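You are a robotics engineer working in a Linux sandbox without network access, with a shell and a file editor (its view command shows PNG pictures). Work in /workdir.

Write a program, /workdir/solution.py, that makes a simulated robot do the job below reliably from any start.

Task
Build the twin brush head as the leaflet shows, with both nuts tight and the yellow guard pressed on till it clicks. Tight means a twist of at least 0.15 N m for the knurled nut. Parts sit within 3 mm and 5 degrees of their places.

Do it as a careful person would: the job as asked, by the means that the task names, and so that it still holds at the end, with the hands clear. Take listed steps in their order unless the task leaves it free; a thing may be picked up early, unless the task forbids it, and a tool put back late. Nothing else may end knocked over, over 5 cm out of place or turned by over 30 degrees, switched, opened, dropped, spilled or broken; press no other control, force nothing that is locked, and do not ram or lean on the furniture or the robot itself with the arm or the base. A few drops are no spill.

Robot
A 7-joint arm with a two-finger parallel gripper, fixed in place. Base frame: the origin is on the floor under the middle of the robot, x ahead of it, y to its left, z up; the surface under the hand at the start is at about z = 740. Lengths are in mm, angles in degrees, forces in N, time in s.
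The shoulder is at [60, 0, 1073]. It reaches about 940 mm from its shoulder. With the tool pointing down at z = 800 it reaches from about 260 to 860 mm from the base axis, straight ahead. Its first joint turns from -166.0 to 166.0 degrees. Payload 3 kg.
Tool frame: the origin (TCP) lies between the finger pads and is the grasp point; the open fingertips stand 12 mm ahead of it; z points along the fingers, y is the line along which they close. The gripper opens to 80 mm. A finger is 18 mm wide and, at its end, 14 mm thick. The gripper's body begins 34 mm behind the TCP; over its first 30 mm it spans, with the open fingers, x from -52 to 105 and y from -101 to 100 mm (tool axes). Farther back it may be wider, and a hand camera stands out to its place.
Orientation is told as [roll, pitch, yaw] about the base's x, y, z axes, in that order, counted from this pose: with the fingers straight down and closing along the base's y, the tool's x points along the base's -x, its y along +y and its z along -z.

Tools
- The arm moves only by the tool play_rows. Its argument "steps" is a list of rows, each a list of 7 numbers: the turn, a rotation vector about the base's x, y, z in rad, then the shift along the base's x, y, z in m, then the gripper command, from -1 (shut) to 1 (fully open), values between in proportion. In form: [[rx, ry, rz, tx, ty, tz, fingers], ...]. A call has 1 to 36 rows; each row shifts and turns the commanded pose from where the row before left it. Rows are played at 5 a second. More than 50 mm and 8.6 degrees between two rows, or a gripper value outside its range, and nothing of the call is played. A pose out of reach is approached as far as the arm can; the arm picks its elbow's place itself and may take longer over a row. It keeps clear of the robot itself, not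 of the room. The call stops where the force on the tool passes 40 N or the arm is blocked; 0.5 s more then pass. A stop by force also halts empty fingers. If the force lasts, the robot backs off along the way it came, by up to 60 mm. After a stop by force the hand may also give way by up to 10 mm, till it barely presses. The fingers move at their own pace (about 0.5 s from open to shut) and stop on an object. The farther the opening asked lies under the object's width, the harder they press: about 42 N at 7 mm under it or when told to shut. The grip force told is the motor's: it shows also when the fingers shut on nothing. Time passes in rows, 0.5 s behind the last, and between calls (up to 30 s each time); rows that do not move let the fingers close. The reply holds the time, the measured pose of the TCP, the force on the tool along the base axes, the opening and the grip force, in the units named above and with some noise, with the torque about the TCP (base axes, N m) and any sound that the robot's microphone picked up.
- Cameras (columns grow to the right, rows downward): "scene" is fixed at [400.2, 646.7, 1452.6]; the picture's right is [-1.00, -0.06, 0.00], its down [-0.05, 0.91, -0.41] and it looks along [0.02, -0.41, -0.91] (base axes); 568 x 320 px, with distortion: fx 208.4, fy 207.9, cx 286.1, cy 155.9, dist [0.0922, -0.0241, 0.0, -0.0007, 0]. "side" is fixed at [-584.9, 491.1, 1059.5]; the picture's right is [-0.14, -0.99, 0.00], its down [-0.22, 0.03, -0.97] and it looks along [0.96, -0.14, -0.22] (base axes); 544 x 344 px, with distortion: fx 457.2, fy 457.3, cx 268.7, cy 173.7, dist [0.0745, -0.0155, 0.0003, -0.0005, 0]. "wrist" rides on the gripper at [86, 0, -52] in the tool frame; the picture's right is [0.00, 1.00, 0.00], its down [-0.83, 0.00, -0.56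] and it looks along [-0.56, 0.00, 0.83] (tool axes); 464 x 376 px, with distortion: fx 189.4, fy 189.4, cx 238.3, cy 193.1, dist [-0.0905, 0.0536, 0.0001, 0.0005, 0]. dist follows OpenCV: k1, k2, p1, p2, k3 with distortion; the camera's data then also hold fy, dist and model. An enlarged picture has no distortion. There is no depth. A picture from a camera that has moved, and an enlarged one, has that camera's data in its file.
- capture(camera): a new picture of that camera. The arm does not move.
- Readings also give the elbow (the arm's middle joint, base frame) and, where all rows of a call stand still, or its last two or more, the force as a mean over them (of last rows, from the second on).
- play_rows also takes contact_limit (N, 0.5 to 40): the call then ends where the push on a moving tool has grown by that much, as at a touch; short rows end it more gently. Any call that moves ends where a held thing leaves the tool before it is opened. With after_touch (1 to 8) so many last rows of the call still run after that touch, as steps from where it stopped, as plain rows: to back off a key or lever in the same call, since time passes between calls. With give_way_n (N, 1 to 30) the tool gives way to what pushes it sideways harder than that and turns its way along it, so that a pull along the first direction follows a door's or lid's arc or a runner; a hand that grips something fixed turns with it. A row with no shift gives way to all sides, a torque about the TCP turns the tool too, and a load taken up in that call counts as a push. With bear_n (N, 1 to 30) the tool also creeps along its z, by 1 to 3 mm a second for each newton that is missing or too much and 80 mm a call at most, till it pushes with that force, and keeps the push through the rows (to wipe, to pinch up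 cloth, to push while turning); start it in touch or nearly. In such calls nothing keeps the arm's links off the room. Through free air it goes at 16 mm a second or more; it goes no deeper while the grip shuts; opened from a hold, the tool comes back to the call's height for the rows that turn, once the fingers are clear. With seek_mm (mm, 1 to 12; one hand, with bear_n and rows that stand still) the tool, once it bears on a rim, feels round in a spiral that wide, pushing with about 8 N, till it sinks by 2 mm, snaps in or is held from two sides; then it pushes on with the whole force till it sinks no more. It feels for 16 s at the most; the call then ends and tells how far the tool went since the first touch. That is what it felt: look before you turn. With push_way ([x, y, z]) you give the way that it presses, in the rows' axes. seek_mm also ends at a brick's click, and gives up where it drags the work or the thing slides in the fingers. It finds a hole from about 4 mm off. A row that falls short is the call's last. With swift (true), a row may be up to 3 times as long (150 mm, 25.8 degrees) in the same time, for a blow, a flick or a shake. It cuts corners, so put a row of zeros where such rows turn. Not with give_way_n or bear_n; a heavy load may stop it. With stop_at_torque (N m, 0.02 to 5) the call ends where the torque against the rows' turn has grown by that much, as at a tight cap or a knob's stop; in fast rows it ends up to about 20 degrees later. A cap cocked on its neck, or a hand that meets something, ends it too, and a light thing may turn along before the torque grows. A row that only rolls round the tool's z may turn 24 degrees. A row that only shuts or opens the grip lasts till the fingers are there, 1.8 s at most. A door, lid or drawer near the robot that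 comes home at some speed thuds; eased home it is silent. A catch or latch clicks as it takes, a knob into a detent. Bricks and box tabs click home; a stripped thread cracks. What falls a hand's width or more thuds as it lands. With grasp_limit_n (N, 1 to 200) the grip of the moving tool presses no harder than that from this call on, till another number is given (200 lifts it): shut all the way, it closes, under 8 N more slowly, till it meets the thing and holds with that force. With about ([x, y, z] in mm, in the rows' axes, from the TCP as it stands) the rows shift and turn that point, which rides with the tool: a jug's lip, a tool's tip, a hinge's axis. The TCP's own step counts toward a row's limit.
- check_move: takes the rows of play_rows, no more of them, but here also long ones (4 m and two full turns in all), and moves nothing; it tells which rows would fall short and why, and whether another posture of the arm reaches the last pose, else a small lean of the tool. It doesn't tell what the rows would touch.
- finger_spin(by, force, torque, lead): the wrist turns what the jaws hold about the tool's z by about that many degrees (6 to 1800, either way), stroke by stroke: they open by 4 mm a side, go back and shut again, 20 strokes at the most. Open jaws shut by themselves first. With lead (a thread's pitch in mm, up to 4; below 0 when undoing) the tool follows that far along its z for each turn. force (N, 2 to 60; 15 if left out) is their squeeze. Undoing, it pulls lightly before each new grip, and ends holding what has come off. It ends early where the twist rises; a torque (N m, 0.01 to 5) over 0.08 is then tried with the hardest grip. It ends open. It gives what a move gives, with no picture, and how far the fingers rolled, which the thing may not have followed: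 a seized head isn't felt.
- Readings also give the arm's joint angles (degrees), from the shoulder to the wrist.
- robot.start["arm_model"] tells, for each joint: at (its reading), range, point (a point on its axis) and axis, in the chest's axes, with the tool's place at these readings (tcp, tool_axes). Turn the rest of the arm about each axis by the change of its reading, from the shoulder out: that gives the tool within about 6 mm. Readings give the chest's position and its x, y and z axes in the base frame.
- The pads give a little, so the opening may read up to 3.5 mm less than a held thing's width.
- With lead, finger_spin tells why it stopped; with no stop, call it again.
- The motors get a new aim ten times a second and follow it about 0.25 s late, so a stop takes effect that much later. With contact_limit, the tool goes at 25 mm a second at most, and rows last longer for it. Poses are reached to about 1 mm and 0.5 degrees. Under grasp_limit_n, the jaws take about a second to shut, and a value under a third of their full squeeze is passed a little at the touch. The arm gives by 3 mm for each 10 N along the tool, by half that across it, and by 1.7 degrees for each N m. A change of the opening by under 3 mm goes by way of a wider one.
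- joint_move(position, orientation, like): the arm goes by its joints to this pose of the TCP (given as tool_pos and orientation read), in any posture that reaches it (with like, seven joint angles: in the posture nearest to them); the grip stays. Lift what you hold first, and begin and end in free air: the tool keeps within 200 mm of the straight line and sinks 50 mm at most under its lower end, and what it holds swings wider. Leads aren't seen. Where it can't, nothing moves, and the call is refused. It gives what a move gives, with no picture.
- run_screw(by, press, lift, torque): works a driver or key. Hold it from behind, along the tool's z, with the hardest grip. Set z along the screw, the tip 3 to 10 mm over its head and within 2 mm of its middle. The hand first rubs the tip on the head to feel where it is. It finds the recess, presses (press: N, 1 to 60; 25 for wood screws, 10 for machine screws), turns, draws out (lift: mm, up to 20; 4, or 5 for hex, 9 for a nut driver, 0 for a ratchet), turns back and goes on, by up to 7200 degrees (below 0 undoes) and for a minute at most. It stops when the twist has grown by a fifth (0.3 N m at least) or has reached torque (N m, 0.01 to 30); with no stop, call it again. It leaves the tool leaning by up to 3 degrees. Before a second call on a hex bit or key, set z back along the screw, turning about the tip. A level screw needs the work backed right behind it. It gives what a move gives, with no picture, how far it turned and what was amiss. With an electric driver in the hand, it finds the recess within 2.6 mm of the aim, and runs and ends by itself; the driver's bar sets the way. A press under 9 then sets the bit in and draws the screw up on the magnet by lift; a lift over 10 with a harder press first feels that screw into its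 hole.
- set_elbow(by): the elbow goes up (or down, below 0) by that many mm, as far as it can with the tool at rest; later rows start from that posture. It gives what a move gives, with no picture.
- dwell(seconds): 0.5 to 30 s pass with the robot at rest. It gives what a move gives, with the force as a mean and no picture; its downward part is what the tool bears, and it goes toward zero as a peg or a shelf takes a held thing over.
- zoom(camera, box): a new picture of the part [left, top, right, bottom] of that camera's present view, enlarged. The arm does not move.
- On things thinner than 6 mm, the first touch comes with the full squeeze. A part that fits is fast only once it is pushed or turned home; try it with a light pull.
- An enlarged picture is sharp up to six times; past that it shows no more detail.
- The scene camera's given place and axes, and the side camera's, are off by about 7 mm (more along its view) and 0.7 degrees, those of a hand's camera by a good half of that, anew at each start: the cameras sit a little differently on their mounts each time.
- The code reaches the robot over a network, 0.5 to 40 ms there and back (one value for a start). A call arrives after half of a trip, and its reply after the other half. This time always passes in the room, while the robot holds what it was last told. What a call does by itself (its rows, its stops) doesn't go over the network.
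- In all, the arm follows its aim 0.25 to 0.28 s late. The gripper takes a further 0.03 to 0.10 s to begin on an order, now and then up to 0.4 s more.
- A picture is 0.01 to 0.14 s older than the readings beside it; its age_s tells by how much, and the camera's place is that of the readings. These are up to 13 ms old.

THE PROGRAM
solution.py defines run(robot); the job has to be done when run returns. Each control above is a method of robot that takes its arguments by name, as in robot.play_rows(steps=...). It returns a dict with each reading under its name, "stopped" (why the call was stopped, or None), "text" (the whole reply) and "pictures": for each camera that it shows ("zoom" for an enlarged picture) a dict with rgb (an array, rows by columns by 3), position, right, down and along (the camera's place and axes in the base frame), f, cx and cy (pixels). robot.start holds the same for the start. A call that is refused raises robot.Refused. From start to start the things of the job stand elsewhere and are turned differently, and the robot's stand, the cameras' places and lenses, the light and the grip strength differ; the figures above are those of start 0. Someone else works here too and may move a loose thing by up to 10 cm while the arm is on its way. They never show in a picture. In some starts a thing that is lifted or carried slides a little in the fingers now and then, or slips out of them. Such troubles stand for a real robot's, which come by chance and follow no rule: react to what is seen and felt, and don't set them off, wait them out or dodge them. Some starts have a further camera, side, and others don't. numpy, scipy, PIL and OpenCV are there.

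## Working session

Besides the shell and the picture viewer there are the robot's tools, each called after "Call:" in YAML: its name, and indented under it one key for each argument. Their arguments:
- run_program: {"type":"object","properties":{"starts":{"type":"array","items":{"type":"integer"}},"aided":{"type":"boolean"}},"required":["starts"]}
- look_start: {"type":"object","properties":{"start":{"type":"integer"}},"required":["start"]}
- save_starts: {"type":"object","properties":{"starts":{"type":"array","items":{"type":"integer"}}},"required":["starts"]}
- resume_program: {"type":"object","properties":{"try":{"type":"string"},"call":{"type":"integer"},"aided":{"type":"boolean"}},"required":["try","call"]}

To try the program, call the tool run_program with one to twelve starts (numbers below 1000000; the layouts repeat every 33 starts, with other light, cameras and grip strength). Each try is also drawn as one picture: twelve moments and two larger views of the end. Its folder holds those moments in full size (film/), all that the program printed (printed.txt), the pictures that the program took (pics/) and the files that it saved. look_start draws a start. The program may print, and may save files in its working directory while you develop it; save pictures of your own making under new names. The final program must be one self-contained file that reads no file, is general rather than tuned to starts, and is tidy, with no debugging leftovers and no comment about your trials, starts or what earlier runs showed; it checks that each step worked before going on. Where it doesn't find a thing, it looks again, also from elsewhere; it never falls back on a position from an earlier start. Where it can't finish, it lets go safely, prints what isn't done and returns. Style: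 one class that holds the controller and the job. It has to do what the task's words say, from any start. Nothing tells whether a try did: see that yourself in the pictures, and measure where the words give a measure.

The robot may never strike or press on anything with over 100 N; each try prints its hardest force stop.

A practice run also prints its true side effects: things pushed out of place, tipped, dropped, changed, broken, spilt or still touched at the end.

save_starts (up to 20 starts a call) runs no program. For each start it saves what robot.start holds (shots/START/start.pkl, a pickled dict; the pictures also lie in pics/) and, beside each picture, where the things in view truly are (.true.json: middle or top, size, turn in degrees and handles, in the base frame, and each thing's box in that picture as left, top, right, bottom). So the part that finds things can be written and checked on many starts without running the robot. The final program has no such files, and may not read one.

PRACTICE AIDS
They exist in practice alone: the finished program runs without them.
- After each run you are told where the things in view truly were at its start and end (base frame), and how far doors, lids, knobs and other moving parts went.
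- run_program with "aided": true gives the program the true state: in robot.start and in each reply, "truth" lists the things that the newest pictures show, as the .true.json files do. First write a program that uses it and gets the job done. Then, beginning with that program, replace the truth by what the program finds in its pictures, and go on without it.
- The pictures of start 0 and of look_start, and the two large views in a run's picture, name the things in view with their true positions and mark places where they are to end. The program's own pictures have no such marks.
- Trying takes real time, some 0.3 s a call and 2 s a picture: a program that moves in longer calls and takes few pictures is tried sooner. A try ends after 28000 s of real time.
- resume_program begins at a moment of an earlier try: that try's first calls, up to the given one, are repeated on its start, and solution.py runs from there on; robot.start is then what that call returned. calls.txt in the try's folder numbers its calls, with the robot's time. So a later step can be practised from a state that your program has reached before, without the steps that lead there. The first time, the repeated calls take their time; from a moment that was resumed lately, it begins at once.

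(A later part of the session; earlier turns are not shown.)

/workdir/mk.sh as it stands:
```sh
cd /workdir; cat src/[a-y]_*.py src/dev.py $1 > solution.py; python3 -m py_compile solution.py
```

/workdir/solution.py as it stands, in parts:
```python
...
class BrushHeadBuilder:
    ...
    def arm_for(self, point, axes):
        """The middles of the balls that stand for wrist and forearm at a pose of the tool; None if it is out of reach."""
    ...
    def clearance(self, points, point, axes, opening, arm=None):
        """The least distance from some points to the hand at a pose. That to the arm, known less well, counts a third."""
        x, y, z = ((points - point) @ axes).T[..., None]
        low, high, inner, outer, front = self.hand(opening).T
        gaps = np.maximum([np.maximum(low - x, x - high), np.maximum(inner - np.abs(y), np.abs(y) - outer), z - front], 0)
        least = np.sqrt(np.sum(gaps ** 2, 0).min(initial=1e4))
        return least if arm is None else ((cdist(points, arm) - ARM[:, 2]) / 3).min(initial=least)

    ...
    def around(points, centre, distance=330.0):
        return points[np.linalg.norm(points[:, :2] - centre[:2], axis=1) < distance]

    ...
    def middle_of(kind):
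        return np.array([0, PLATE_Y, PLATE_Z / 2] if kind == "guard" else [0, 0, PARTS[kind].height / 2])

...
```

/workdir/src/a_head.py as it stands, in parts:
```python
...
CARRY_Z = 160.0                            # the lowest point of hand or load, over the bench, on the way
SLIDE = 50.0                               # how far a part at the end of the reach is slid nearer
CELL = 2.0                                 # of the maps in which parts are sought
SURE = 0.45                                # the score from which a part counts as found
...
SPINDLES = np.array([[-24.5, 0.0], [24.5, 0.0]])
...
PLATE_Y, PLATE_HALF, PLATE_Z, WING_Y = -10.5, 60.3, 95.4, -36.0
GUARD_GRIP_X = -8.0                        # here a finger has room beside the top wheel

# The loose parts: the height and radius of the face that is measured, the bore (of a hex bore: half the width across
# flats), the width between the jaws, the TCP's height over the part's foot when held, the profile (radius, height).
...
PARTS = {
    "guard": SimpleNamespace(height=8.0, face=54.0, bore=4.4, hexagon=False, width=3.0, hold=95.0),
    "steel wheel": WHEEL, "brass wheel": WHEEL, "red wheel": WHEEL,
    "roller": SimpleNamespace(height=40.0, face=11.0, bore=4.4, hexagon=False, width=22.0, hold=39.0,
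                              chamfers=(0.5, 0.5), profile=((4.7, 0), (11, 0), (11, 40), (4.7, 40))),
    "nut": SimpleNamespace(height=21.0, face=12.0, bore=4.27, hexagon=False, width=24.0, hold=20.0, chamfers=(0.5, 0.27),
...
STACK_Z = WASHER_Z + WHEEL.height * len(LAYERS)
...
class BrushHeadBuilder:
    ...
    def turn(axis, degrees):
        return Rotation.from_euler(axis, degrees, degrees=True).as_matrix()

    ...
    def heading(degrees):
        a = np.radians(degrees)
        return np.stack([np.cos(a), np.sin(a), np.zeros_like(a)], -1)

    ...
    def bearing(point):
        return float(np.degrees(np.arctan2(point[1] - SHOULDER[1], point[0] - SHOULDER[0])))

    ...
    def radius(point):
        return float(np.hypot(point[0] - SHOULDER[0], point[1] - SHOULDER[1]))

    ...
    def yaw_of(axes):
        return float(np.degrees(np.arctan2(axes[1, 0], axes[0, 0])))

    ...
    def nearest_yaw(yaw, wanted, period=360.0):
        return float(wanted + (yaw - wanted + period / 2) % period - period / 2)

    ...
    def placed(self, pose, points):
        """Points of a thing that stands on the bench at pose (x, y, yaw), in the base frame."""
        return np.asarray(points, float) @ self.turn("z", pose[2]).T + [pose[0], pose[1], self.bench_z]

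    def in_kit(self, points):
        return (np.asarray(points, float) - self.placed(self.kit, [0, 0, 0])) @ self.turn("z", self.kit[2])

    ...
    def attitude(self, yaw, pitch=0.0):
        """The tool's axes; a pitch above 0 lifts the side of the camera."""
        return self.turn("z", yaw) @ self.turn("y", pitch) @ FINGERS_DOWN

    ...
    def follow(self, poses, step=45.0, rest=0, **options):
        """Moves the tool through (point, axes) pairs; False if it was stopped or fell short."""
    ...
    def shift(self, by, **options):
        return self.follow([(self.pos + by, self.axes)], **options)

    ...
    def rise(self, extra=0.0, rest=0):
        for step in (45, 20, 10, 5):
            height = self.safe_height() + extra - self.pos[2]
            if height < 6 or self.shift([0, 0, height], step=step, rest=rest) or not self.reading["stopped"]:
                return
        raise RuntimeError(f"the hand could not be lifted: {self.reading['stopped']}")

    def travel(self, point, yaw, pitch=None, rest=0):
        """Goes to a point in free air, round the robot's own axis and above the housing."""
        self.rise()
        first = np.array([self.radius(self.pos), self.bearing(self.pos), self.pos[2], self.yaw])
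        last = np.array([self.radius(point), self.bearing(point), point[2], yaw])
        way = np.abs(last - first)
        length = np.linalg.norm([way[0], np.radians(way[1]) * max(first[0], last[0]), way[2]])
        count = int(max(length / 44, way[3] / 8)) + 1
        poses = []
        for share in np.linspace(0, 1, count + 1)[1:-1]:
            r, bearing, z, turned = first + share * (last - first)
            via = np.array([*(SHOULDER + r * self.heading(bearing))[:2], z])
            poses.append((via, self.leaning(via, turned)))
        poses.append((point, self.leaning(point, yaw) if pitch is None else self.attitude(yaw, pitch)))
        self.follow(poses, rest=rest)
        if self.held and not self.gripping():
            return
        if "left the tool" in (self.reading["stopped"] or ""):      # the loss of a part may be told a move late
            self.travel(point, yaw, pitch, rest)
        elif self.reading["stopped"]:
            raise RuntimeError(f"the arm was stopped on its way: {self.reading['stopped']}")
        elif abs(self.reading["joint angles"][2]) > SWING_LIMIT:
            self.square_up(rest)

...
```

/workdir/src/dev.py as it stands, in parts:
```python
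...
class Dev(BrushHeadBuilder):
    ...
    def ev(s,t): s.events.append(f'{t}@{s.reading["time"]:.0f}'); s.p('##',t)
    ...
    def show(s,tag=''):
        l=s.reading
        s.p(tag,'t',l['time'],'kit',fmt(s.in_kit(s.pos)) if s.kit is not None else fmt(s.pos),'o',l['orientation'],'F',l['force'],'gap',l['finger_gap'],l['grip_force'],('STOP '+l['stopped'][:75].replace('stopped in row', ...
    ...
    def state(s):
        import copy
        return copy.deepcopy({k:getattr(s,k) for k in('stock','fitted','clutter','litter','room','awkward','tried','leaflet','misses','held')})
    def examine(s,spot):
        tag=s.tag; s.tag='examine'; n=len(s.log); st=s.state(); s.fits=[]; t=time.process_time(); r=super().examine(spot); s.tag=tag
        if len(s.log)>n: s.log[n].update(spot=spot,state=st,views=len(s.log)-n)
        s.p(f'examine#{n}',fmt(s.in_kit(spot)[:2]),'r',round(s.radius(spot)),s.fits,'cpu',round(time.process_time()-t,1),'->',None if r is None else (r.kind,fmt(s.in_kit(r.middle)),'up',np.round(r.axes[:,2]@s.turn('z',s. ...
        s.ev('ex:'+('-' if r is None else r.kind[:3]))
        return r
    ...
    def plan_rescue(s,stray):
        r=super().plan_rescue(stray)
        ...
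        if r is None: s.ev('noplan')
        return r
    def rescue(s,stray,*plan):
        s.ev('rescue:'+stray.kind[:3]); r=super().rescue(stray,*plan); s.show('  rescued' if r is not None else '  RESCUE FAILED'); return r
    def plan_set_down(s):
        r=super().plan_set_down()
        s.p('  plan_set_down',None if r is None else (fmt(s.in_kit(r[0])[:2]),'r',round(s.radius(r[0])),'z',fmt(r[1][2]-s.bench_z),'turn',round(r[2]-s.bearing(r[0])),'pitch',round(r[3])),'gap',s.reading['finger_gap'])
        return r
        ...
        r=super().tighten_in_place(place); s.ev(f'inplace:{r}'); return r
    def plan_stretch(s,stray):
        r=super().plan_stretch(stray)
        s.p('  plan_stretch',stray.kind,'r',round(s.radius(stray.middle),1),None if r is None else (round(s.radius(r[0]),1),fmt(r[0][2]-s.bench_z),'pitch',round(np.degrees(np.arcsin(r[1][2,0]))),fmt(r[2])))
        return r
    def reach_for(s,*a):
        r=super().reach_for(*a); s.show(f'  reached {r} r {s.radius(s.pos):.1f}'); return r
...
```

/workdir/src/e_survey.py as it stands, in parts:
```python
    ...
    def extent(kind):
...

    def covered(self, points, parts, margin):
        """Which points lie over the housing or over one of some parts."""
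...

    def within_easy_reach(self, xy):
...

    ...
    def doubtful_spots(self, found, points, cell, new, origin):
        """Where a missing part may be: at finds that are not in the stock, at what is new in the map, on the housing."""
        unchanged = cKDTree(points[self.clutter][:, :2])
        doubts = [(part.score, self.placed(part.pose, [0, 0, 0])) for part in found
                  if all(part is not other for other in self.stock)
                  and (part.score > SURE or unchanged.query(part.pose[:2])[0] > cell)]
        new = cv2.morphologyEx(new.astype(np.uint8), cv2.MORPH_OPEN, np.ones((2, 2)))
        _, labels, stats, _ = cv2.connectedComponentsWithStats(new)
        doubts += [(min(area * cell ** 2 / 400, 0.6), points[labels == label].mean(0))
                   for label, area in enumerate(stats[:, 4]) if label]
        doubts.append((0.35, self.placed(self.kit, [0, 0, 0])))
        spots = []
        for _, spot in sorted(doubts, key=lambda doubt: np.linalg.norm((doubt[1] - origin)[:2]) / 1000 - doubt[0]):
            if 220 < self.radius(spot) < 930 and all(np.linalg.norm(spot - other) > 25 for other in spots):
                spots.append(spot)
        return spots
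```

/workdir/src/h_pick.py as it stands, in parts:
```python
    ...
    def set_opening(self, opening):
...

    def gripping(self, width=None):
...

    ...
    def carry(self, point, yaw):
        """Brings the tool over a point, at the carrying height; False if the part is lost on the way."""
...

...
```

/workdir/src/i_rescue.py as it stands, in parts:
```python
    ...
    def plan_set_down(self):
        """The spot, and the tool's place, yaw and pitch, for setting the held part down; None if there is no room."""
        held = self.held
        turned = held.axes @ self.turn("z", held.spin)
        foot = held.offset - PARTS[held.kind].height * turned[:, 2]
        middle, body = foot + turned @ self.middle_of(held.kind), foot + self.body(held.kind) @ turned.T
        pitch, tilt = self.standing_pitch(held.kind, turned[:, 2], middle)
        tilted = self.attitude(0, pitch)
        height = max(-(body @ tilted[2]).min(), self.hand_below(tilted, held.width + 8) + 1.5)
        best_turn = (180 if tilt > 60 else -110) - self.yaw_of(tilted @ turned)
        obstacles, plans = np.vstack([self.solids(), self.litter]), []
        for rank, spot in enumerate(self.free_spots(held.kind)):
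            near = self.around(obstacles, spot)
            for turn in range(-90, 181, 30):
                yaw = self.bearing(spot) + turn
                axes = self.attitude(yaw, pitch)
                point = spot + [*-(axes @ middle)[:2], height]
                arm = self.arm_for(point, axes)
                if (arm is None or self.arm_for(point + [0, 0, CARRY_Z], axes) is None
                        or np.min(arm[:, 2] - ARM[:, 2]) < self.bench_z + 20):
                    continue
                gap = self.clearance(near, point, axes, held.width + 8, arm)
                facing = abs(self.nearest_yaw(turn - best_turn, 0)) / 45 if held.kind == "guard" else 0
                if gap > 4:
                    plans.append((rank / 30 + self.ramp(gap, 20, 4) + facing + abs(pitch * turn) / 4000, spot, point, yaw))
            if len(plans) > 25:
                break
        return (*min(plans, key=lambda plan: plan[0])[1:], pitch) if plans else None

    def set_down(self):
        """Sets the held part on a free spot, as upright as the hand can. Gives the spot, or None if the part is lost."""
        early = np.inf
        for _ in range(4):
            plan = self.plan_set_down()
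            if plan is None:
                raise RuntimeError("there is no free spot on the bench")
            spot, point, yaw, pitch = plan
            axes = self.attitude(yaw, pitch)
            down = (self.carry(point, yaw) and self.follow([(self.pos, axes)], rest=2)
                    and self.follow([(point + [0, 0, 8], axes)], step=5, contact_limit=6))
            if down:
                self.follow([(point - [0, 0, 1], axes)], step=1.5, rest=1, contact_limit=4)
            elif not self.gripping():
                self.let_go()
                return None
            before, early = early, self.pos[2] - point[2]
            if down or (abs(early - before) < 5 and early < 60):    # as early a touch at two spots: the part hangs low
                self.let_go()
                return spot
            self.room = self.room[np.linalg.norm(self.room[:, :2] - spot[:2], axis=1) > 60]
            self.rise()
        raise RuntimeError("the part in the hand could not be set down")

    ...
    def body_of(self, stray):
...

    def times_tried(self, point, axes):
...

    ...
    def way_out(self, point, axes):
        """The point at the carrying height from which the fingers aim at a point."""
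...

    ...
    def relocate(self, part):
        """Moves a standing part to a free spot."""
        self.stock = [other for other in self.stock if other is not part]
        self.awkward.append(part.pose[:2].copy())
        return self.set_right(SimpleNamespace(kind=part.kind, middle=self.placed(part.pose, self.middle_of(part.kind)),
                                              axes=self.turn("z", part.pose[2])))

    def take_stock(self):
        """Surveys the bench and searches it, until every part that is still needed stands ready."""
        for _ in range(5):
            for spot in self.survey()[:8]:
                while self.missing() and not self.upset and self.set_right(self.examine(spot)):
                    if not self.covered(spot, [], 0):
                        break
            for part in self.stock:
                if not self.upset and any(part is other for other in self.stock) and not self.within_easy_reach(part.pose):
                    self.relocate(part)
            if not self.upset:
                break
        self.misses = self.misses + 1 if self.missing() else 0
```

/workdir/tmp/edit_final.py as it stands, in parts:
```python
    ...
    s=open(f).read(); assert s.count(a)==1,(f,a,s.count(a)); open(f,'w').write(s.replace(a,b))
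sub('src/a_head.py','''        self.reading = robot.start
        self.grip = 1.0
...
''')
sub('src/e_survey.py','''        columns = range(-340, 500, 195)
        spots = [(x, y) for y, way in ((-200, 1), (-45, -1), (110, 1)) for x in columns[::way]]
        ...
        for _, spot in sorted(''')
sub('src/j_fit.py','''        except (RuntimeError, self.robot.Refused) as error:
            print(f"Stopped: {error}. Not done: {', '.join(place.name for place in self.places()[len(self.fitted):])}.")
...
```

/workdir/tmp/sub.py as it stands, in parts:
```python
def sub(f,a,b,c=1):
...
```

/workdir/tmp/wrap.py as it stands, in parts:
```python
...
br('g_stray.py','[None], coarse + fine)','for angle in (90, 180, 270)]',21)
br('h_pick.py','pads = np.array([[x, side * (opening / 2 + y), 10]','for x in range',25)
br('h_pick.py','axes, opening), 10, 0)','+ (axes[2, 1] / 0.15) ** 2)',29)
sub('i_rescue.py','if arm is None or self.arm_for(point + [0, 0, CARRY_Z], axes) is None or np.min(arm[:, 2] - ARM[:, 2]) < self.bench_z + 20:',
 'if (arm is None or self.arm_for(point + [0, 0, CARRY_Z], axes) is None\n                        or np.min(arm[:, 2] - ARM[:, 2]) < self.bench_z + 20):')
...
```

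Call:
run_program:
  starts: [1,3,4,5,7,8,10,12]
  aided: true

```text
start 1: the program ran to its end; ended at 233 s after 120 calls; force stops 0; side effects: none; picture: runs/043_start1/film.png
truly, at the start (base frame, mm): steel wire wheel middle [285.0, 608.0, 747.0], turned -125.0 degrees; spacer collar middle [433.0, 270.0, 747.0], turned 170.0 degrees; steel wire wheel middle [133.0, 617.0, 747.0], turned -97.0 degrees; spacer collar middle [559.0, 524.0, 747.0], turned -17.0 degrees; brass wire wheel middle [221.0, 459.0, 747.0], turned 122.0 degrees; spacer collar middle [460.0, 152.0, 747.0], turned 120.0 degrees; brass wire wheel middle [278.0, 777.0, 747.0], turned -168.0 degrees; spacer collar middle [525.0, 329.0, 747.0], turned -76.0 degrees; red nylon wheel middle [110.0, 487.0, 747.0], turned 132.0 degrees; spacer collar middle [544.0, 66.0, 747.0], turned -33.0 degrees; red nylon wheel middle [227.0, 676.0, 747.0], turned 72.0 degrees; spacer collar middle [805.0, 437.0, 747.0], turned -112.0 degrees; guide roller middle [562.0, 236.0, 760.0], turned 111.0 degrees; guide roller middle [535.0, 272.0, 760.0], turned 55.0 degrees; knurled nut middle [505.0, 112.0, 750.0], turned -73.0 degrees; knurled nut middle [337.0, 314.0, 750.0], turned 19.0 degrees
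truly, at the end (base frame, mm): steel wire wheel middle [285.0, 608.0, 747.0], turned -125.0 degrees; spacer collar middle [433.0, 270.0, 747.0], turned 170.0 degrees; steel wire wheel middle [133.0, 617.0, 747.0], turned -97.0 degrees; spacer collar middle [559.0, 524.0, 747.0], turned -17.0 degrees; brass wire wheel middle [221.0, 459.0, 747.0], turned 122.0 degrees; spacer collar middle [460.0, 152.0, 747.0], turned 120.0 degrees; brass wire wheel middle [204.0, 552.0, 747.0], turned -128.0 degrees; spacer collar middle [525.0, 329.0, 747.0], turned -76.0 degrees; red nylon wheel middle [110.0, 487.0, 747.0], turned 132.0 degrees; spacer collar middle [544.0, 66.0, 747.0], turned -33.0 degrees; red nylon wheel middle [227.0, 676.0, 747.0], turned 72.0 degrees; spacer collar middle [871.0, 417.0, 747.0], turned -118.0 degrees; guide roller middle [562.0, 236.0, 760.0], turned 111.0 degrees; guide roller middle [535.0, 272.0, 760.0], turned 55.0 degrees; knurled nut middle [505.0, 112.0, 750.0], turned -73.0 degrees; knurled nut middle [337.0, 314.0, 750.0], turned 19.0 degrees
done 0 real 208 noroom

start 3: the program ran to its end; ended at 245 s after 119 calls; force stops 0; side effects: none; picture: runs/043_start3/film.png
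truly, at the start (base frame, mm): steel wire wheel middle [179.0, 551.0, 747.0], turned 159.0 degrees; spacer collar middle [363.0, 283.0, 747.0], turned -7.0 degrees; steel wire wheel middle [73.0, 477.0, 747.0], turned 102.0 degrees; spacer collar middle [317.0, 318.0, 747.0], turned 132.0 degrees; brass wire wheel middle [212.0, 404.0, 747.0], turned 125.0 degrees; spacer collar middle [744.0, 432.0, 747.0], turned 140.0 degrees; brass wire wheel middle [86.0, 631.0, 747.0], turned -58.0 degrees; spacer collar middle [373.0, 331.0, 747.0], turned 57.0 degrees; red nylon wheel middle [99.0, 349.0, 747.0], turned -118.0 degrees; spacer collar middle [424.0, 309.0, 747.0], turned 116.0 degrees; red nylon wheel middle [341.0, 658.0, 747.0], turned -163.0 degrees; spacer collar middle [478.0, 623.0, 747.0], turned -125.0 degrees; guide roller middle [427.0, 599.0, 760.0], turned -119.0 degrees; guide roller middle [553.0, 599.0, 760.0], turned 71.0 degrees; knurled nut middle [633.0, 658.0, 750.0], turned 168.0 degrees; knurled nut middle [438.0, 359.0, 750.0], turned -44.0 degrees
truly, at the end (base frame, mm): steel wire wheel middle [179.0, 551.0, 747.0], turned 159.0 degrees; spacer collar middle [363.0, 283.0, 747.0], turned -7.0 degrees; steel wire wheel middle [73.0, 477.0, 747.0], turned 102.0 degrees; spacer collar middle [317.0, 318.0, 747.0], turned 132.0 degrees; brass wire wheel middle [212.0, 404.0, 747.0], turned 125.0 degrees; spacer collar middle [687.0, 323.0, 747.0], turned 156.0 degrees; brass wire wheel middle [86.0, 631.0, 747.0], turned -58.0 degrees; spacer collar middle [373.0, 331.0, 747.0], turned 57.0 degrees; red nylon wheel middle [99.0, 349.0, 747.0], turned -118.0 degrees; spacer collar middle [424.0, 309.0, 747.0], turned 116.0 degrees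; red nylon wheel middle [341.0, 658.0, 747.0], turned -163.0 degrees; spacer collar middle [478.0, 623.0, 747.0], turned -125.0 degrees; guide roller middle [427.0, 599.0, 760.0], turned -119.0 degrees; guide roller middle [553.0, 599.0, 760.0], turned 71.0 degrees; knurled nut middle [63.0, 705.0, 750.0], turned 90.0 degrees; knurled nut middle [438.0, 359.0, 750.0], turned -44.0 degrees
done 0 real 220 noroom

start 4: the program ran to its end; ended at 228 s after 109 calls; force stops 0; side effects: none; picture: runs/043_start4/film.png
truly, at the start (base frame, mm): steel wire wheel middle [327.0, 591.0, 747.0], turned -19.0 degrees; spacer collar middle [490.0, 78.0, 747.0], turned -127.0 degrees; steel wire wheel middle [354.0, 472.0, 747.0], turned 179.0 degrees; spacer collar middle [535.0, 145.0, 747.0], turned 138.0 degrees; brass wire wheel middle [443.0, 584.0, 747.0], turned -74.0 degrees; spacer collar middle [405.0, -1.0, 747.0], turned -134.0 degrees; brass wire wheel middle [634.0, 627.0, 747.0], turned -151.0 degrees; spacer collar middle [311.0, -21.0, 747.0], turned 115.0 degrees; red nylon wheel middle [630.0, 528.0, 747.0], turned 174.0 degrees; spacer collar middle [401.0, 365.0, 747.0], turned -49.0 degrees; red nylon wheel middle [623.0, 437.0, 747.0], turned 86.0 degrees; spacer collar middle [601.0, -2.0, 747.0], turned 129.0 degrees; guide roller middle [305.0, 202.0, 760.0], turned 53.0 degrees; guide roller middle [376.0, 76.0, 760.0], turned 58.0 degrees; knurled nut middle [424.0, 201.0, 750.0], turned -96.0 degrees; knurled nut middle [741.0, -78.0, 750.0], turned 106.0 degrees
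truly, at the end (base frame, mm): steel wire wheel middle [327.0, 591.0, 747.0], turned -19.0 degrees; spacer collar middle [490.0, 78.0, 747.0], turned -127.0 degrees; steel wire wheel middle [354.0, 472.0, 747.0], turned 179.0 degrees; spacer collar middle [535.0, 145.0, 747.0], turned 138.0 degrees; brass wire wheel middle [443.0, 584.0, 747.0], turned -74.0 degrees; spacer collar middle [405.0, -1.0, 747.0], turned -134.0 degrees; brass wire wheel middle [497.0, 486.0, 747.0], turned 27.0 degrees; spacer collar middle [770.0, -152.0, 747.0], turned 72.0 degrees; red nylon wheel middle [630.0, 528.0, 747.0], turned 174.0 degrees; spacer collar middle [401.0, 365.0, 747.0], turned -49.0 degrees; red nylon wheel middle [623.0, 437.0, 747.0], turned 86.0 degrees; spacer collar middle [601.0, -2.0, 747.0], turned 129.0 degrees; guide roller middle [305.0, 202.0, 760.0], turned 53.0 degrees; guide roller middle [376.0, 76.0, 760.0], turned 58.0 degrees; knurled nut middle [424.0, 201.0, 750.0], turned -96.0 degrees; knurled nut middle [741.0, -78.0, 750.0], turned 106.0 degrees
done 0 real 189 noroom

start 5: the program ran to its end; ended at 283 s after 139 calls; force stops 0; side effects: none; picture: runs/043_start5/film.png
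truly, at the start (base frame, mm): steel wire wheel middle [653.0, 319.0, 747.0], turned -77.0 degrees; spacer collar middle [752.0, 193.0, 747.0], turned 134.0 degrees; steel wire wheel middle [456.0, 332.0, 747.0], turned 127.0 degrees; spacer collar middle [441.0, 220.0, 747.0], turned 158.0 degrees; brass wire wheel middle [469.0, 430.0, 747.0], turned -59.0 degrees; spacer collar middle [429.0, -134.0, 747.0], turned -110.0 degrees; brass wire wheel middle [637.0, 456.0, 747.0], turned -121.0 degrees; spacer collar middle [587.0, -121.0, 747.0], turned -111.0 degrees; red nylon wheel middle [565.0, 278.0, 747.0], turned -177.0 degrees; spacer collar middle [492.0, -216.0, 747.0], turned 86.0 degrees; red nylon wheel middle [437.0, 130.0, 747.0], turned 63.0 degrees; spacer collar middle [504.0, 45.0, 747.0], turned -5.0 degrees; guide roller middle [453.0, -35.0, 760.0], turned -145.0 degrees; guide roller middle [527.0, -46.0, 760.0], turned -122.0 degrees; knurled nut middle [662.0, -162.0, 750.0], turned 168.0 degrees; knurled nut middle [743.0, -115.0, 750.0], turned 151.0 degrees
truly, at the end (base frame, mm): steel wire wheel middle [653.0, 319.0, 747.0], turned -77.0 degrees; spacer collar middle [752.0, 193.0, 747.0], turned 134.0 degrees; steel wire wheel middle [456.0, 332.0, 747.0], turned 127.0 degrees; spacer collar middle [441.0, 220.0, 747.0], turned 158.0 degrees; brass wire wheel middle [469.0, 430.0, 747.0], turned -59.0 degrees; spacer collar middle [429.0, -134.0, 747.0], turned -110.0 degrees; brass wire wheel middle [637.0, 456.0, 747.0], turned -121.0 degrees; spacer collar middle [587.0, -121.0, 747.0], turned -111.0 degrees; red nylon wheel middle [565.0, 278.0, 747.0], turned -177.0 degrees; spacer collar middle [492.0, -216.0, 747.0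], turned 86.0 degrees; red nylon wheel middle [437.0, 130.0, 747.0], turned 63.0 degrees; spacer collar middle [504.0, 45.0, 747.0], turned -5.0 degrees; guide roller middle [453.0, -35.0, 760.0], turned -145.0 degrees; guide roller middle [423.0, -272.0, 760.0], turned -60.0 degrees; knurled nut middle [662.0, -162.0, 750.0], turned 168.0 degrees; knurled nut middle [743.0, -115.0, 750.0], turned 151.0 degrees
done 0 real 245 setdown:rol [rol r=896 survey ex:rol rescue:rol setdown:rol ex:rol missing=[] r=0] noroom

start 7: the program ran to its end; ended at 192 s after 114 calls; force stops 0; side effects: none; picture: runs/043_start7/film.png
truly, at the start (base frame, mm): steel wire wheel middle [600.0, -9.0, 747.0], turned 51.0 degrees; spacer collar middle [629.0, -413.0, 747.0], turned 82.0 degrees; steel wire wheel middle [582.0, -121.0, 747.0], turned 48.0 degrees; spacer collar middle [320.0, -414.0, 747.0], turned 101.0 degrees; brass wire wheel middle [697.0, -51.0, 747.0], turned -116.0 degrees; spacer collar middle [465.0, -549.0, 747.0], turned 166.0 degrees; brass wire wheel middle [813.0, -204.0, 747.0], turned 133.0 degrees; spacer collar middle [182.0, -433.0, 747.0], turned 55.0 degrees; red nylon wheel middle [478.0, -189.0, 747.0], turned -110.0 degrees; spacer collar middle [499.0, -488.0, 747.0], turned -91.0 degrees; red nylon wheel middle [668.0, -267.0, 747.0], turned 37.0 degrees; spacer collar middle [284.0, -331.0, 747.0], turned -18.0 degrees; guide roller middle [313.0, -510.0, 760.0], turned -69.0 degrees; guide roller middle [343.0, -314.0, 760.0], turned 120.0 degrees; knurled nut middle [233.0, -584.0, 750.0], turned 3.0 degrees; knurled nut middle [385.0, -440.0, 750.0], turned -35.0 degrees
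truly, at the end (base frame, mm): steel wire wheel middle [600.0, -9.0, 747.0], turned 51.0 degrees; spacer collar middle [629.0, -413.0, 747.0], turned 82.0 degrees; steel wire wheel middle [582.0, -121.0, 747.0], turned 48.0 degrees; spacer collar middle [320.0, -414.0, 747.0], turned 101.0 degrees; brass wire wheel middle [697.0, -51.0, 747.0], turned -116.0 degrees; spacer collar middle [465.0, -549.0, 747.0], turned 166.0 degrees; brass wire wheel middle [813.0, -204.0, 747.0], turned 133.0 degrees; spacer collar middle [182.0, -433.0, 747.0], turned 55.0 degrees; red nylon wheel middle [832.0, -126.0, 747.0], turned -24.0 degrees; spacer collar middle [499.0, -488.0, 747.0], turned -91.0 degrees; red nylon wheel middle [668.0, -267.0, 747.0], turned 37.0 degrees; spacer collar middle [284.0, -331.0, 747.0], turned -18.0 degrees; guide roller middle [313.0, -510.0, 760.0], turned -69.0 degrees; guide roller middle [343.0, -314.0, 760.0], turned 120.0 degrees; knurled nut middle [233.0, -584.0, 750.0], turned 3.0 degrees; knurled nut middle [385.0, -440.0, 750.0], turned -35.0 degrees
done 0 real 166 setdown:red [red r=782 survey ex:red missing=[] r=782] noroom

start 8: the program ran to its end; ended at 207 s after 101 calls; force stops 0; side effects: bh nut1 is still touched; picture: runs/043_start8/film.png
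truly, at the start (base frame, mm): steel wire wheel middle [272.0, 821.0, 747.0], turned 91.0 degrees; spacer collar middle [184.0, 498.0, 747.0], turned 89.0 degrees; steel wire wheel middle [350.0, 346.0, 747.0], turned -61.0 degrees; spacer collar middle [588.0, 347.0, 747.0], turned 14.0 degrees; brass wire wheel middle [94.0, 700.0, 747.0], turned -138.0 degrees; spacer collar middle [626.0, 453.0, 747.0], turned -81.0 degrees; brass wire wheel middle [180.0, 621.0, 747.0], turned -132.0 degrees; spacer collar middle [538.0, 206.0, 747.0], turned -124.0 degrees; red nylon wheel middle [129.0, 814.0, 747.0], turned 136.0 degrees; spacer collar middle [500.0, 453.0, 747.0], turned -141.0 degrees; red nylon wheel middle [378.0, 716.0, 747.0], turned -100.0 degrees; spacer collar middle [318.0, 441.0, 747.0], turned 40.0 degrees; guide roller middle [467.0, 390.0, 760.0], turned 141.0 degrees; guide roller middle [551.0, 441.0, 760.0], turned -92.0 degrees; knurled nut middle [412.0, 214.0, 750.0], turned 39.0 degrees; knurled nut middle [507.0, 308.0, 750.0], turned -154.0 degrees
truly, at the end (base frame, mm): steel wire wheel middle [86.0, 600.0, 747.0], turned 106.0 degrees; spacer collar middle [184.0, 498.0, 747.0], turned 89.0 degrees; steel wire wheel middle [350.0, 346.0, 747.0], turned -61.0 degrees; spacer collar middle [588.0, 347.0, 747.0], turned 14.0 degrees; brass wire wheel middle [94.0, 700.0, 747.0], turned -138.0 degrees; spacer collar middle [626.0, 453.0, 747.0], turned -81.0 degrees; brass wire wheel middle [180.0, 621.0, 747.0], turned -132.0 degrees; spacer collar middle [538.0, 206.0, 747.0], turned -124.0 degrees; red nylon wheel middle [198.0, 728.0, 747.0], turned 179.0 degrees; spacer collar middle [500.0, 453.0, 747.0], turned -141.0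 degrees; red nylon wheel middle [378.0, 716.0, 747.0], turned -100.0 degrees; spacer collar middle [318.0, 441.0, 747.0], turned 40.0 degrees; guide roller middle [467.0, 390.0, 760.0], turned 141.0 degrees; guide roller middle [551.0, 441.0, 760.0], turned -92.0 degrees; knurled nut middle [412.0, 214.0, 750.0], turned 39.0 degrees; knurled nut middle [507.0, 310.0, 914.0], turned -154.0 degrees
there is no free spot on the bench
done 0 real 179 setdown:nut

start 10: the program ran to its end; ended at 136 s after 69 calls; force stops 0; side effects: none; picture: runs/043_start10/film.png
truly, at the start (base frame, mm): steel wire wheel middle [637.0, 109.0, 747.0], turned 156.0 degrees; spacer collar middle [326.0, -516.0, 747.0], turned 110.0 degrees; steel wire wheel middle [524.0, 101.0, 747.0], turned -68.0 degrees; spacer collar middle [402.0, -273.0, 747.0], turned 149.0 degrees; brass wire wheel middle [354.0, 66.0, 747.0], turned 6.0 degrees; spacer collar middle [457.0, -73.0, 747.0], turned -88.0 degrees; brass wire wheel middle [452.0, 201.0, 747.0], turned -76.0 degrees; spacer collar middle [314.0, -13.0, 747.0], turned -5.0 degrees; red nylon wheel middle [467.0, 5.0, 747.0], turned -180.0 degrees; spacer collar middle [648.0, -438.0, 747.0], turned -159.0 degrees; red nylon wheel middle [610.0, -23.0, 747.0], turned -26.0 degrees; spacer collar middle [620.0, -174.0, 747.0], turned -147.0 degrees; guide roller middle [601.0, -251.0, 760.0], turned 62.0 degrees; guide roller middle [585.0, -561.0, 760.0], turned 117.0 degrees; knurled nut middle [326.0, -453.0, 750.0], turned 150.0 degrees; knurled nut middle [480.0, -505.0, 750.0], turned 161.0 degrees
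truly, at the end (base frame, mm): steel wire wheel middle [637.0, 109.0, 747.0], turned 156.0 degrees; spacer collar middle [326.0, -516.0, 747.0], turned 110.0 degrees; steel wire wheel middle [524.0, 101.0, 747.0], turned -68.0 degrees; spacer collar middle [402.0, -273.0, 747.0], turned 149.0 degrees; brass wire wheel middle [354.0, 66.0, 747.0], turned 6.0 degrees; spacer collar middle [457.0, -73.0, 747.0], turned -88.0 degrees; brass wire wheel middle [452.0, 201.0, 747.0], turned -76.0 degrees; spacer collar middle [323.0, -606.0, 747.0], turned -73.0 degrees; red nylon wheel middle [467.0, 5.0, 747.0], turned -180.0 degrees; spacer collar middle [648.0, -438.0, 747.0], turned -159.0 degrees; red nylon wheel middle [610.0, -23.0, 747.0], turned -26.0 degrees; spacer collar middle [620.0, -174.0, 747.0], turned -147.0 degrees; guide roller middle [601.0, -251.0, 760.0], turned 62.0 degrees; guide roller middle [585.0, -561.0, 760.0], turned 117.0 degrees; knurled nut middle [326.0, -453.0, 750.0], turned 150.0 degrees; knurled nut middle [480.0, -505.0, 750.0], turned 161.0 degrees
done 0 real 125 noroom

start 12: the program ran to its end; ended at 207 s after 110 calls; force stops 0; side effects: none; picture: runs/043_start12/film.png
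truly, at the start (base frame, mm): steel wire wheel middle [451.0, 357.0, 747.0], turned -157.0 degrees; spacer collar middle [648.0, -146.0, 747.0], turned 116.0 degrees; steel wire wheel middle [662.0, 356.0, 747.0], turned -177.0 degrees; spacer collar middle [660.0, 127.0, 747.0], turned -180.0 degrees; brass wire wheel middle [390.0, 472.0, 747.0], turned 13.0 degrees; spacer collar middle [440.0, -89.0, 747.0], turned 58.0 degrees; brass wire wheel middle [548.0, 474.0, 747.0], turned -103.0 degrees; spacer collar middle [561.0, 34.0, 747.0], turned -21.0 degrees; red nylon wheel middle [348.0, 363.0, 747.0], turned 52.0 degrees; spacer collar middle [412.0, 28.0, 747.0], turned -90.0 degrees; red nylon wheel middle [568.0, 350.0, 747.0], turned 65.0 degrees; spacer collar middle [628.0, 13.0, 747.0], turned -69.0 degrees; guide roller middle [383.0, 78.0, 760.0], turned 67.0 degrees; guide roller middle [417.0, -34.0, 760.0], turned 101.0 degrees; knurled nut middle [578.0, -146.0, 750.0], turned 70.0 degrees; knurled nut middle [570.0, -86.0, 750.0], turned 114.0 degrees
truly, at the end (base frame, mm): steel wire wheel middle [451.0, 357.0, 747.0], turned -157.0 degrees; spacer collar middle [648.0, -146.0, 747.0], turned 116.0 degrees; steel wire wheel middle [662.0, 356.0, 747.0], turned -177.0 degrees; spacer collar middle [675.0, 483.0, 747.0], turned 2.0 degrees; brass wire wheel middle [390.0, 472.0, 747.0], turned 13.0 degrees; spacer collar middle [440.0, -89.0, 747.0], turned 58.0 degrees; brass wire wheel middle [548.0, 474.0, 747.0], turned -103.0 degrees; spacer collar middle [561.0, 34.0, 747.0], turned -21.0 degrees; red nylon wheel middle [348.0, 363.0, 747.0], turned 52.0 degrees; spacer collar middle [412.0, 28.0, 747.0], turned -90.0 degrees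; red nylon wheel middle [568.0, 350.0, 747.0], turned 65.0 degrees; spacer collar middle [628.0, 13.0, 747.0], turned -69.0 degrees; guide roller middle [383.0, 78.0, 760.0], turned 67.0 degrees; guide roller middle [417.0, -34.0, 760.0], turned 101.0 degrees; knurled nut middle [578.0, -146.0, 750.0], turned 70.0 degrees; knurled nut middle [570.0, -86.0, 750.0], turned 114.0 degrees
done 0 real 190 setdown:col STOP: the arm was blocked (forearm  [col r=782 survey ex:col missing=[] r=782] noroom
```

```bash
cd /workdir && grep -h "blocked" runs/043_start12/dev.txt | cut -c1-220; grep -h "grasp guard" runs/041*/dev.txt | awk '{print $7}' | tr '\n' ' '; python3 - <<'E'
import sys,re; sys.path.insert(0,'tmp')
from sub import sub
s=open('src/i_rescue.py').read()
def cut(s,name,nxt):
    a=s.index(f'    def {name}('); b=s.index(f'    def {nxt}('); return s[:a]+s[b:]
s=cut(s,'plan_stretch','way_out')
a=s.index('    def reach_for('); b=s.index('    def take_stock(')
s=s[:a]+'''    def lift(self, stray, point, axes, width):
        """Takes up a part with the tool at a pose, coming and going along the fingers; False if that fails."""
        top = self.way_out(point, axes)
        self.tried.append((point, axes))
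        self.grip = (width + 10) / 40 - 1
        yaw = np.degrees(np.arctan2(-axes[0, 1], axes[1, 1]))
        self.travel(top, self.nearest_yaw(yaw, self.bearing(top) + 50))
        self.follow([(top, axes)], rest=2)
        if self.follow([(point - 15 * axes[:, 2], axes)], step=5, rest=2, contact_limit=10):
            self.follow([(point, axes)], step=2, rest=2, contact_limit=6)
        if np.linalg.norm(self.pos - point) < 6:
            self.set_opening(0)
            face = stray.middle + stray.axes @ ([0, 0, PARTS[stray.kind].height] - self.middle_of(stray.kind))
            self.held = SimpleNamespace(kind=stray.kind, width=width, depth=105 if stray.kind == "guard" else 55, spin=0.0,
                                        offset=(face - self.pos) @ self.axes, axes=self.axes.T @ stray.axes)
            if not (self.gripping() and self.follow([(point - 20 * axes[:, 2], axes)], step=2.5, contact_limit=12)):
                self.set_opening(width + 10)
                self.held = None
        if not self.follow([(top, axes)], step=20):
            self.follow([(top, axes)], step=10)
        if self.held and not self.gripping():
            self.held = None
        return self.held is not None

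    def plan_rake(self, stray, guard, pull):
        """How the guard, held at one end, can hook a far part with its other wing and pull it; None if it cannot.

        Gives the parts of the stock that are in the way, the tool's place and yaw at the guard and at the part, its pitch.
        """
        body, solids, plans = self.body_of(stray), self.solids(), []
        litter = self.litter[cKDTree(body[:, :2]).query(self.litter[:, :2])[0] > np.ptp(body[:, 2]) + 4]
        fixed = cKDTree(np.vstack([litter, self.leaflet]))
        for end, slant in product((1, -1), (0, 12, 25, 40, 60)):
            yaw = self.bearing(stray.middle) + 90 - end * (90 + slant)
            x, y, _ = (body @ self.turn("z", yaw) * [end, 1, 1]).max(0) + 9
            hooked = self.turn("z", yaw) @ [end * (x - PLATE_HALF), y - PLATE_Y, 0] + [0, 0, yaw]
            swept = np.vstack([self.placed(hooked, self.body("guard")), body])
            swept = np.vstack([swept + share * pull for share in np.linspace(0, 1, 10)])
            if np.isfinite(fixed.query(swept, distance_upper_bound=5)[0]).any() or self.covered(swept, [], 5).any():
                continue
            blockers = [part for part in self.stock if part is not guard and self.covered(swept, [part], 8).any()]
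            stops = [(self.placed(pose, [-end * RAKE_GRIP_X, PLATE_Y, PLATE_Z - 8]), pose[2] + 90 + 90 * end)
                     for pose in (guard.pose, hooked, hooked + pull)]
            for pitch in range(0, 46, 9):
                poses = [(point + [0, 0, up], self.attitude(turn, pitch)) for point, turn in stops for up in (0, CARRY_Z)]
                arms = [self.arm_for(*pose) for pose in poses]
                if all(arm is not None and self.clearance(self.around(solids, pose[0]), *pose, 13, arm) > 2
                       for pose, arm in zip(poses, arms)):
                    plans.append((len(blockers) + abs(slant - 25) / 20 + pitch / 30 + 2 * self.times_tried(*poses[0]),
                                  blockers, *stops[:2], pitch))
        return min(plans, key=lambda plan: plan[0])[1:] if plans else None

    def rake_in(self, stray):
        """Draws a part that is out of reach nearer with the guard, or makes room for that. Gives its spot, or None."""
        spot, outward = np.array([*stray.middle[:2], self.bench_z]), self.heading(self.bearing(stray.middle))
        pull = (RAKE_TO - self.radius(spot)) * outward
        guard = next((part for part in self.stock if part.kind == "guard"), None)
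        plan = guard and not self.upset and pull @ outward < -25 and self.plan_rake(stray, guard, pull)
        if not plan:
            return None
        blockers, (grip, grip_yaw), (hook, yaw), pitch = plan
        self.keep_clear(spot + pull)
        if blockers:
            return spot if self.relocate(blockers[0]) else None
        if not self.lift(self.strike_off(guard), grip, self.attitude(grip_yaw, pitch), PARTS["guard"].width):
            self.upset = True
            return None
        if self.lower(hook + [0, 0, 2.5], yaw, pitch):
            self.shift(pull, step=3, rest=1, contact_limit=5)
            self.shift(8 * outward, step=3)
            spot[:2] += (self.pos - hook)[:2]
        self.put_back()
        return spot

    def set_right(self, stray):
        """Enters a part in the stock, first moving it and what blocks it, unless it stands ready. False if that fails."""
        for _ in range(6):
            if stray is None:
                break
            foot = stray.middle - stray.axes @ self.middle_of(stray.kind)
            if stray.kind == "nut" and cdist([self.in_kit(foot)], np.c_[SPINDLES, [STACK_Z] * 2]).min() < 6:
                raise RuntimeError("a nut is stuck on its stud")
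            ready = (stray.axes[2, 2] > 0.97 and abs(foot[2] - self.bench_z) < 3.5 and self.within_easy_reach(foot)
                     and all(np.linalg.norm(foot[:2] - xy) > 12 for xy in self.awkward))
            plan = None if ready else self.plan_rescue(stray)
            if ready or plan:
                self.litter = self.litter[np.linalg.norm((self.litter - stray.middle)[:, :2], axis=1)
                                          > self.extent(stray.kind) + 14]
            if ready:
                self.stock.append(SimpleNamespace(kind=stray.kind, pose=np.array([*foot[:2], self.yaw_of(stray.axes)])))
                return True
            if plan:
                spot = self.set_down() if self.lift(stray, *plan) else None
            elif self.move_neighbour(stray.middle):
                continue
            else:
                spot = self.rake_in(stray)
                if spot is None:
                    break
            stray = None if spot is None else self.examine(spot)
            self.upset |= stray is None
        return False

    def put_back(self):
        """Returns the part in the hand to the stock."""
        self.rise()
        spot = self.set_down()
        if spot is None or not self.set_right(self.examine(spot)):
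            self.upset = True

    def keep_clear(self, point):
        self.room = self.room[np.linalg.norm(self.room[:, :2] - point[:2], axis=1) > 260]

    def move_neighbour(self, point):
        """Moves the part of the stock that is likeliest to be in the hand's way at a point."""
        def distance(part):
            return np.linalg.norm(part.pose[:2] - point[:2]) - self.extent(part.kind) - 50 * (part.kind == "guard")

        part = min(self.stock, key=distance, default=None)
        if part is None or distance(part) > 60:
            return False
        self.keep_clear(point)
        return self.relocate(part)

    def strike_off(self, part):
        """Takes a part out of the stock. Gives it with its middle and axes."""
        self.stock = [other for other in self.stock if other is not part]
        return SimpleNamespace(kind=part.kind, middle=self.placed(part.pose, self.middle_of(part.kind)),
                               axes=self.turn("z", part.pose[2]))

    def relocate(self, part):
        """Moves a standing part to a free spot."""
        self.awkward.append(part.pose[:2].copy())
        return self.set_right(self.strike_off(part))

'''+s[b:]
open('src/i_rescue.py','w').write(s)
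sub('i_rescue.py','''    def set_down(self):
''','''    def lower(self, point, yaw, pitch):
        """Carries the held part over a point and lowers it gently to there; False if it is lost or touches early."""
        axes = self.attitude(yaw, pitch)
        return (self.carry(point, yaw) and self.follow([(self.pos, axes)], rest=2)
                and self.follow([(point, axes)], step=5, contact_limit=6))

    def set_down(self):
''')
sub('i_rescue.py','''            axes = self.attitude(yaw, pitch)
            down = (self.carry(point, yaw) and self.follow([(self.pos, axes)], rest=2)
                    and self.follow([(point + [0, 0, 8], axes)], step=5, contact_limit=6))
            if down:
                self.follow([(point - [0, 0, 1], axes)], step=1.5, rest=1, contact_limit=4)
''','''            down = self.lower(point + [0, 0, 8], yaw, pitch)
            if down:
                self.follow([(point - [0, 0, 1], self.attitude(yaw, pitch))], step=1.5, rest=1, contact_limit=4)
''')
sub('j_fit.py','''            self.rise()
            spot = self.set_down()
            if spot is not None:
                self.set_right(self.examine(spot))
            return False
''','''            self.put_back()
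            return False
''')
sub('h_pick.py','''        self.stock = [other for other in self.stock if other is not part]
        view =''','''        self.strike_off(part)
        view =''')
sub('a_head.py','''SLIDE = 50.0                               # how far a part at the end of the reach is slid nearer
''','''RAKE_TO = 800.0                            # a part out of reach is drawn to this distance from the robot's axis
''')
sub('a_head.py','''here a finger has room beside the top wheel
''','''here a finger has room beside the top wheel
RAKE_GRIP_X = 38.0                         # as near to a wing as a finger can go
''')
sub('e_survey.py','220 < self.radius(spot) < 930','220 < self.radius(spot) < 1000')
d=open('src/dev.py').read()
d=d[:d.index('    def plan_stretch')]
a=d.index('    def rescue('); b=d.index('    def plan_set_down')
d=d[:a]+'''    def lift(s,stray,*plan):
        s.ev('rescue:'+stray.kind[:3]); r=super().lift(stray,*plan); s.show('  lifted' if r else '  RESCUE FAILED'); return r
'''+d[b:]+'''    def plan_rake(s,stray,guard,pull):
        t=time.process_time(); r=super().plan_rake(stray,guard,pull)
        s.p('  plan_rake',stray.kind,'r',round(s.radius(stray.middle),1),None if r is None else ([p.kind for p in r[0]],'grip r',round(s.radius(r[1][0])),'turn',round(r[1][1]-s.bearing(r[1][0])),'hook r',round(s.radius(r[2][0])),'turn',round(r[2][1]-s.bearing(r[2][0])),'pitch',r[3]),'cpu',round(time.process_time()-t,1))
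        s.log[-1]['rake']=(stray,pull,s.state())
        s.ev('norake' if r is None else f'rake:{stray.kind[:3]}{s.radius(stray.middle):.0f}'+'B'*len(r[0]))
        return r
    def put_back(s):
        s.show('  put_back'); super().put_back()
'''
open('src/dev.py','w').write(d)
E
bash mkfinal.sh && python3 tmp/chk.py; awk 'length>126' solution.py
cat > tmp/rakeplan.py <<'E'
import sys,pickle,glob,time,numpy as np,collections
sys.path.insert(0,'.')
import importlib.util
sp=importlib.util.spec_from_file_location('sol','solution.py'); S=importlib.util.module_from_spec(sp); sp.loader.exec_module(S)
from types import SimpleNamespace as NS
from scipy.spatial import cKDTree
def load(d):
    log=pickle.load(open(d+'/log.pkl','rb')); e=[x for x in log if 'state' in x and x['tag']=='survey'][0]
    b=S.BrushHeadBuilder.__new__(S.BrushHeadBuilder)
    for k,v in e['state'].items(): setattr(b,k,v)
    b.kit=e['kit']; b.bench_z=e['bench_z']; return b
def job(d):
    b=load(d); rnd=np.random.default_rng(1); out=[]
    g=[p for p in b.stock if p.kind=='guard']
    if not g: return out
    stock=b.stock
    far=[p for p in stock if b.radius(p.pose)>775 and p.kind!='guard']
    for p in far:
        b.stock=[q for q in stock if q is not p]; obst=cKDTree(np.vstack([b.solids(),b.litter])[:,:2]); n=0
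        for i in range(12):
            xy=p.pose+rnd.uniform(50,100)*b.heading(np.array(rnd.uniform(0,360)))
            if b.radius(xy)<850 or obst.query(xy[:2])[0]<b.extent(p.kind)+10: continue
            st=NS(kind=p.kind,middle=b.placed(xy,b.middle_of(p.kind)),axes=np.eye(3))
            if b.plan_rescue(st): out.append((d[-6:],p.kind,round(b.radius(xy)),'hand')); continue
            t=time.time(); r=b.plan_rake(st,g[0],(S.RAKE_TO-b.radius(xy))*b.heading(b.bearing(xy)))
            out.append((d[-6:],p.kind,round(b.radius(xy)),'NONE' if r is None else 'rake',np.round(b.in_kit(st.middle)[:2]).tolist(),'guard r',round(b.radius(g[0].pose)),round(b.nearest_yaw(g[0].pose[2]-b.bearing(g[0].pose),0)),None if r is None else (len(r[0]),round(b.nearest_yaw(r[2][1]-b.bearing(xy),180)),r[3]),round(time.time()-t,1)))
    return out
if __name__=='__main__':
    from multiprocessing import Pool
    R=sum(Pool(4).map(job,sorted(glob.glob('runs/041_*'))+['runs/043_start1']),[])
    print(collections.Counter(r[3] for r in R))
    for r in R:
        if r[3]!='hand': print(*r)
E
nproc; time python3 tmp/rakeplan.py
```

```text
   stop t 131.4 kit [-214.4, 50.3, 68.2] o [0.1, 47.1, -141.7] F [-0.8, -0.2, -0.2] gap 11.9 0.1 STOP r 36: the arm was blocked (forearm on something outside); th
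## STOP: the arm was blocked (forearm 
  reached False r 693.7 t 131.4 kit [-214.4, 50.3, 68.2] o [0.1, 47.1, -141.7] F [-0.8, -0.2, -0.2] gap 11.9 0.1 STOP r 36: the arm was blocked (forearm on something outside); th
546 739 776 419 750 677 614 552 538 640 719 undefined set()
unused {'__init__', 'build'}
undef names set()
unused globals set()
2
Counter({'hand': 16, 'rake': 11, 'NONE': 9})
618249 brass wheel 882 rake [-212.0, 188.0] guard r 575 -7 (1, 155, 18) 2.3
618249 brass wheel 927 rake [-316.0, 184.0] guard r 575 -7 (1, 168, 27) 1.7
618249 brass wheel 935 rake [-305.0, 199.0] guard r 575 -7 (1, 180, 27) 1.8
618249 brass wheel 935 rake [-281.0, 212.0] guard r 575 -7 (1, 180, 27) 1.1
618249 brass wheel 900 rake [-323.0, 148.0] guard r 575 -7 (1, 155, 27) 1.2
618249 brass wheel 929 rake [-287.0, 204.0] guard r 575 -7 (1, 180, 27) 0.9
791054 steel wheel 885 rake [-252.0, 184.0] guard r 677 -16 (0, 155, 18) 3.0
843224 steel wheel 880 NONE [-313.0, 97.0] guard r 727 70 None 0.1
971919 nut 903 NONE [305.0, 142.0] guard r 773 -161 None 1.0
971919 nut 948 NONE [304.0, 204.0] guard r 773 -161 None 0.1
971919 nut 892 NONE [318.0, 113.0] guard r 773 -161 None 0.8
971919 nut 938 NONE [315.0, 181.0] guard r 773 -161 None 0.4
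971919 nut 859 NONE [297.0, 88.0] guard r 773 -161 None 0.7
start1 collar 913 rake [342.0, 305.0] guard r 707 -61 (0, 155, 27) 1.6
start1 collar 900 NONE [326.0, 296.0] guard r 707 -61 None 1.2
start1 collar 934 NONE [319.0, 333.0] guard r 707 -61 None 1.1
start1 collar 921 NONE [333.0, 316.0] guard r 707 -61 None 1.2
start1 brass wheel 878 rake [-400.0, 186.0] guard r 707 -61 (0, 155, 18) 0.9
start1 brass wheel 872 rake [-333.0, 217.0] guard r 707 -61 (0, 180, 9) 0.7
start1 brass wheel 883 rake [-397.0, 194.0] guard r 707 -61 (0, 155, 18) 0.9
real	0m16.672s
user	0m28.732s
sys	0m2.506s
```

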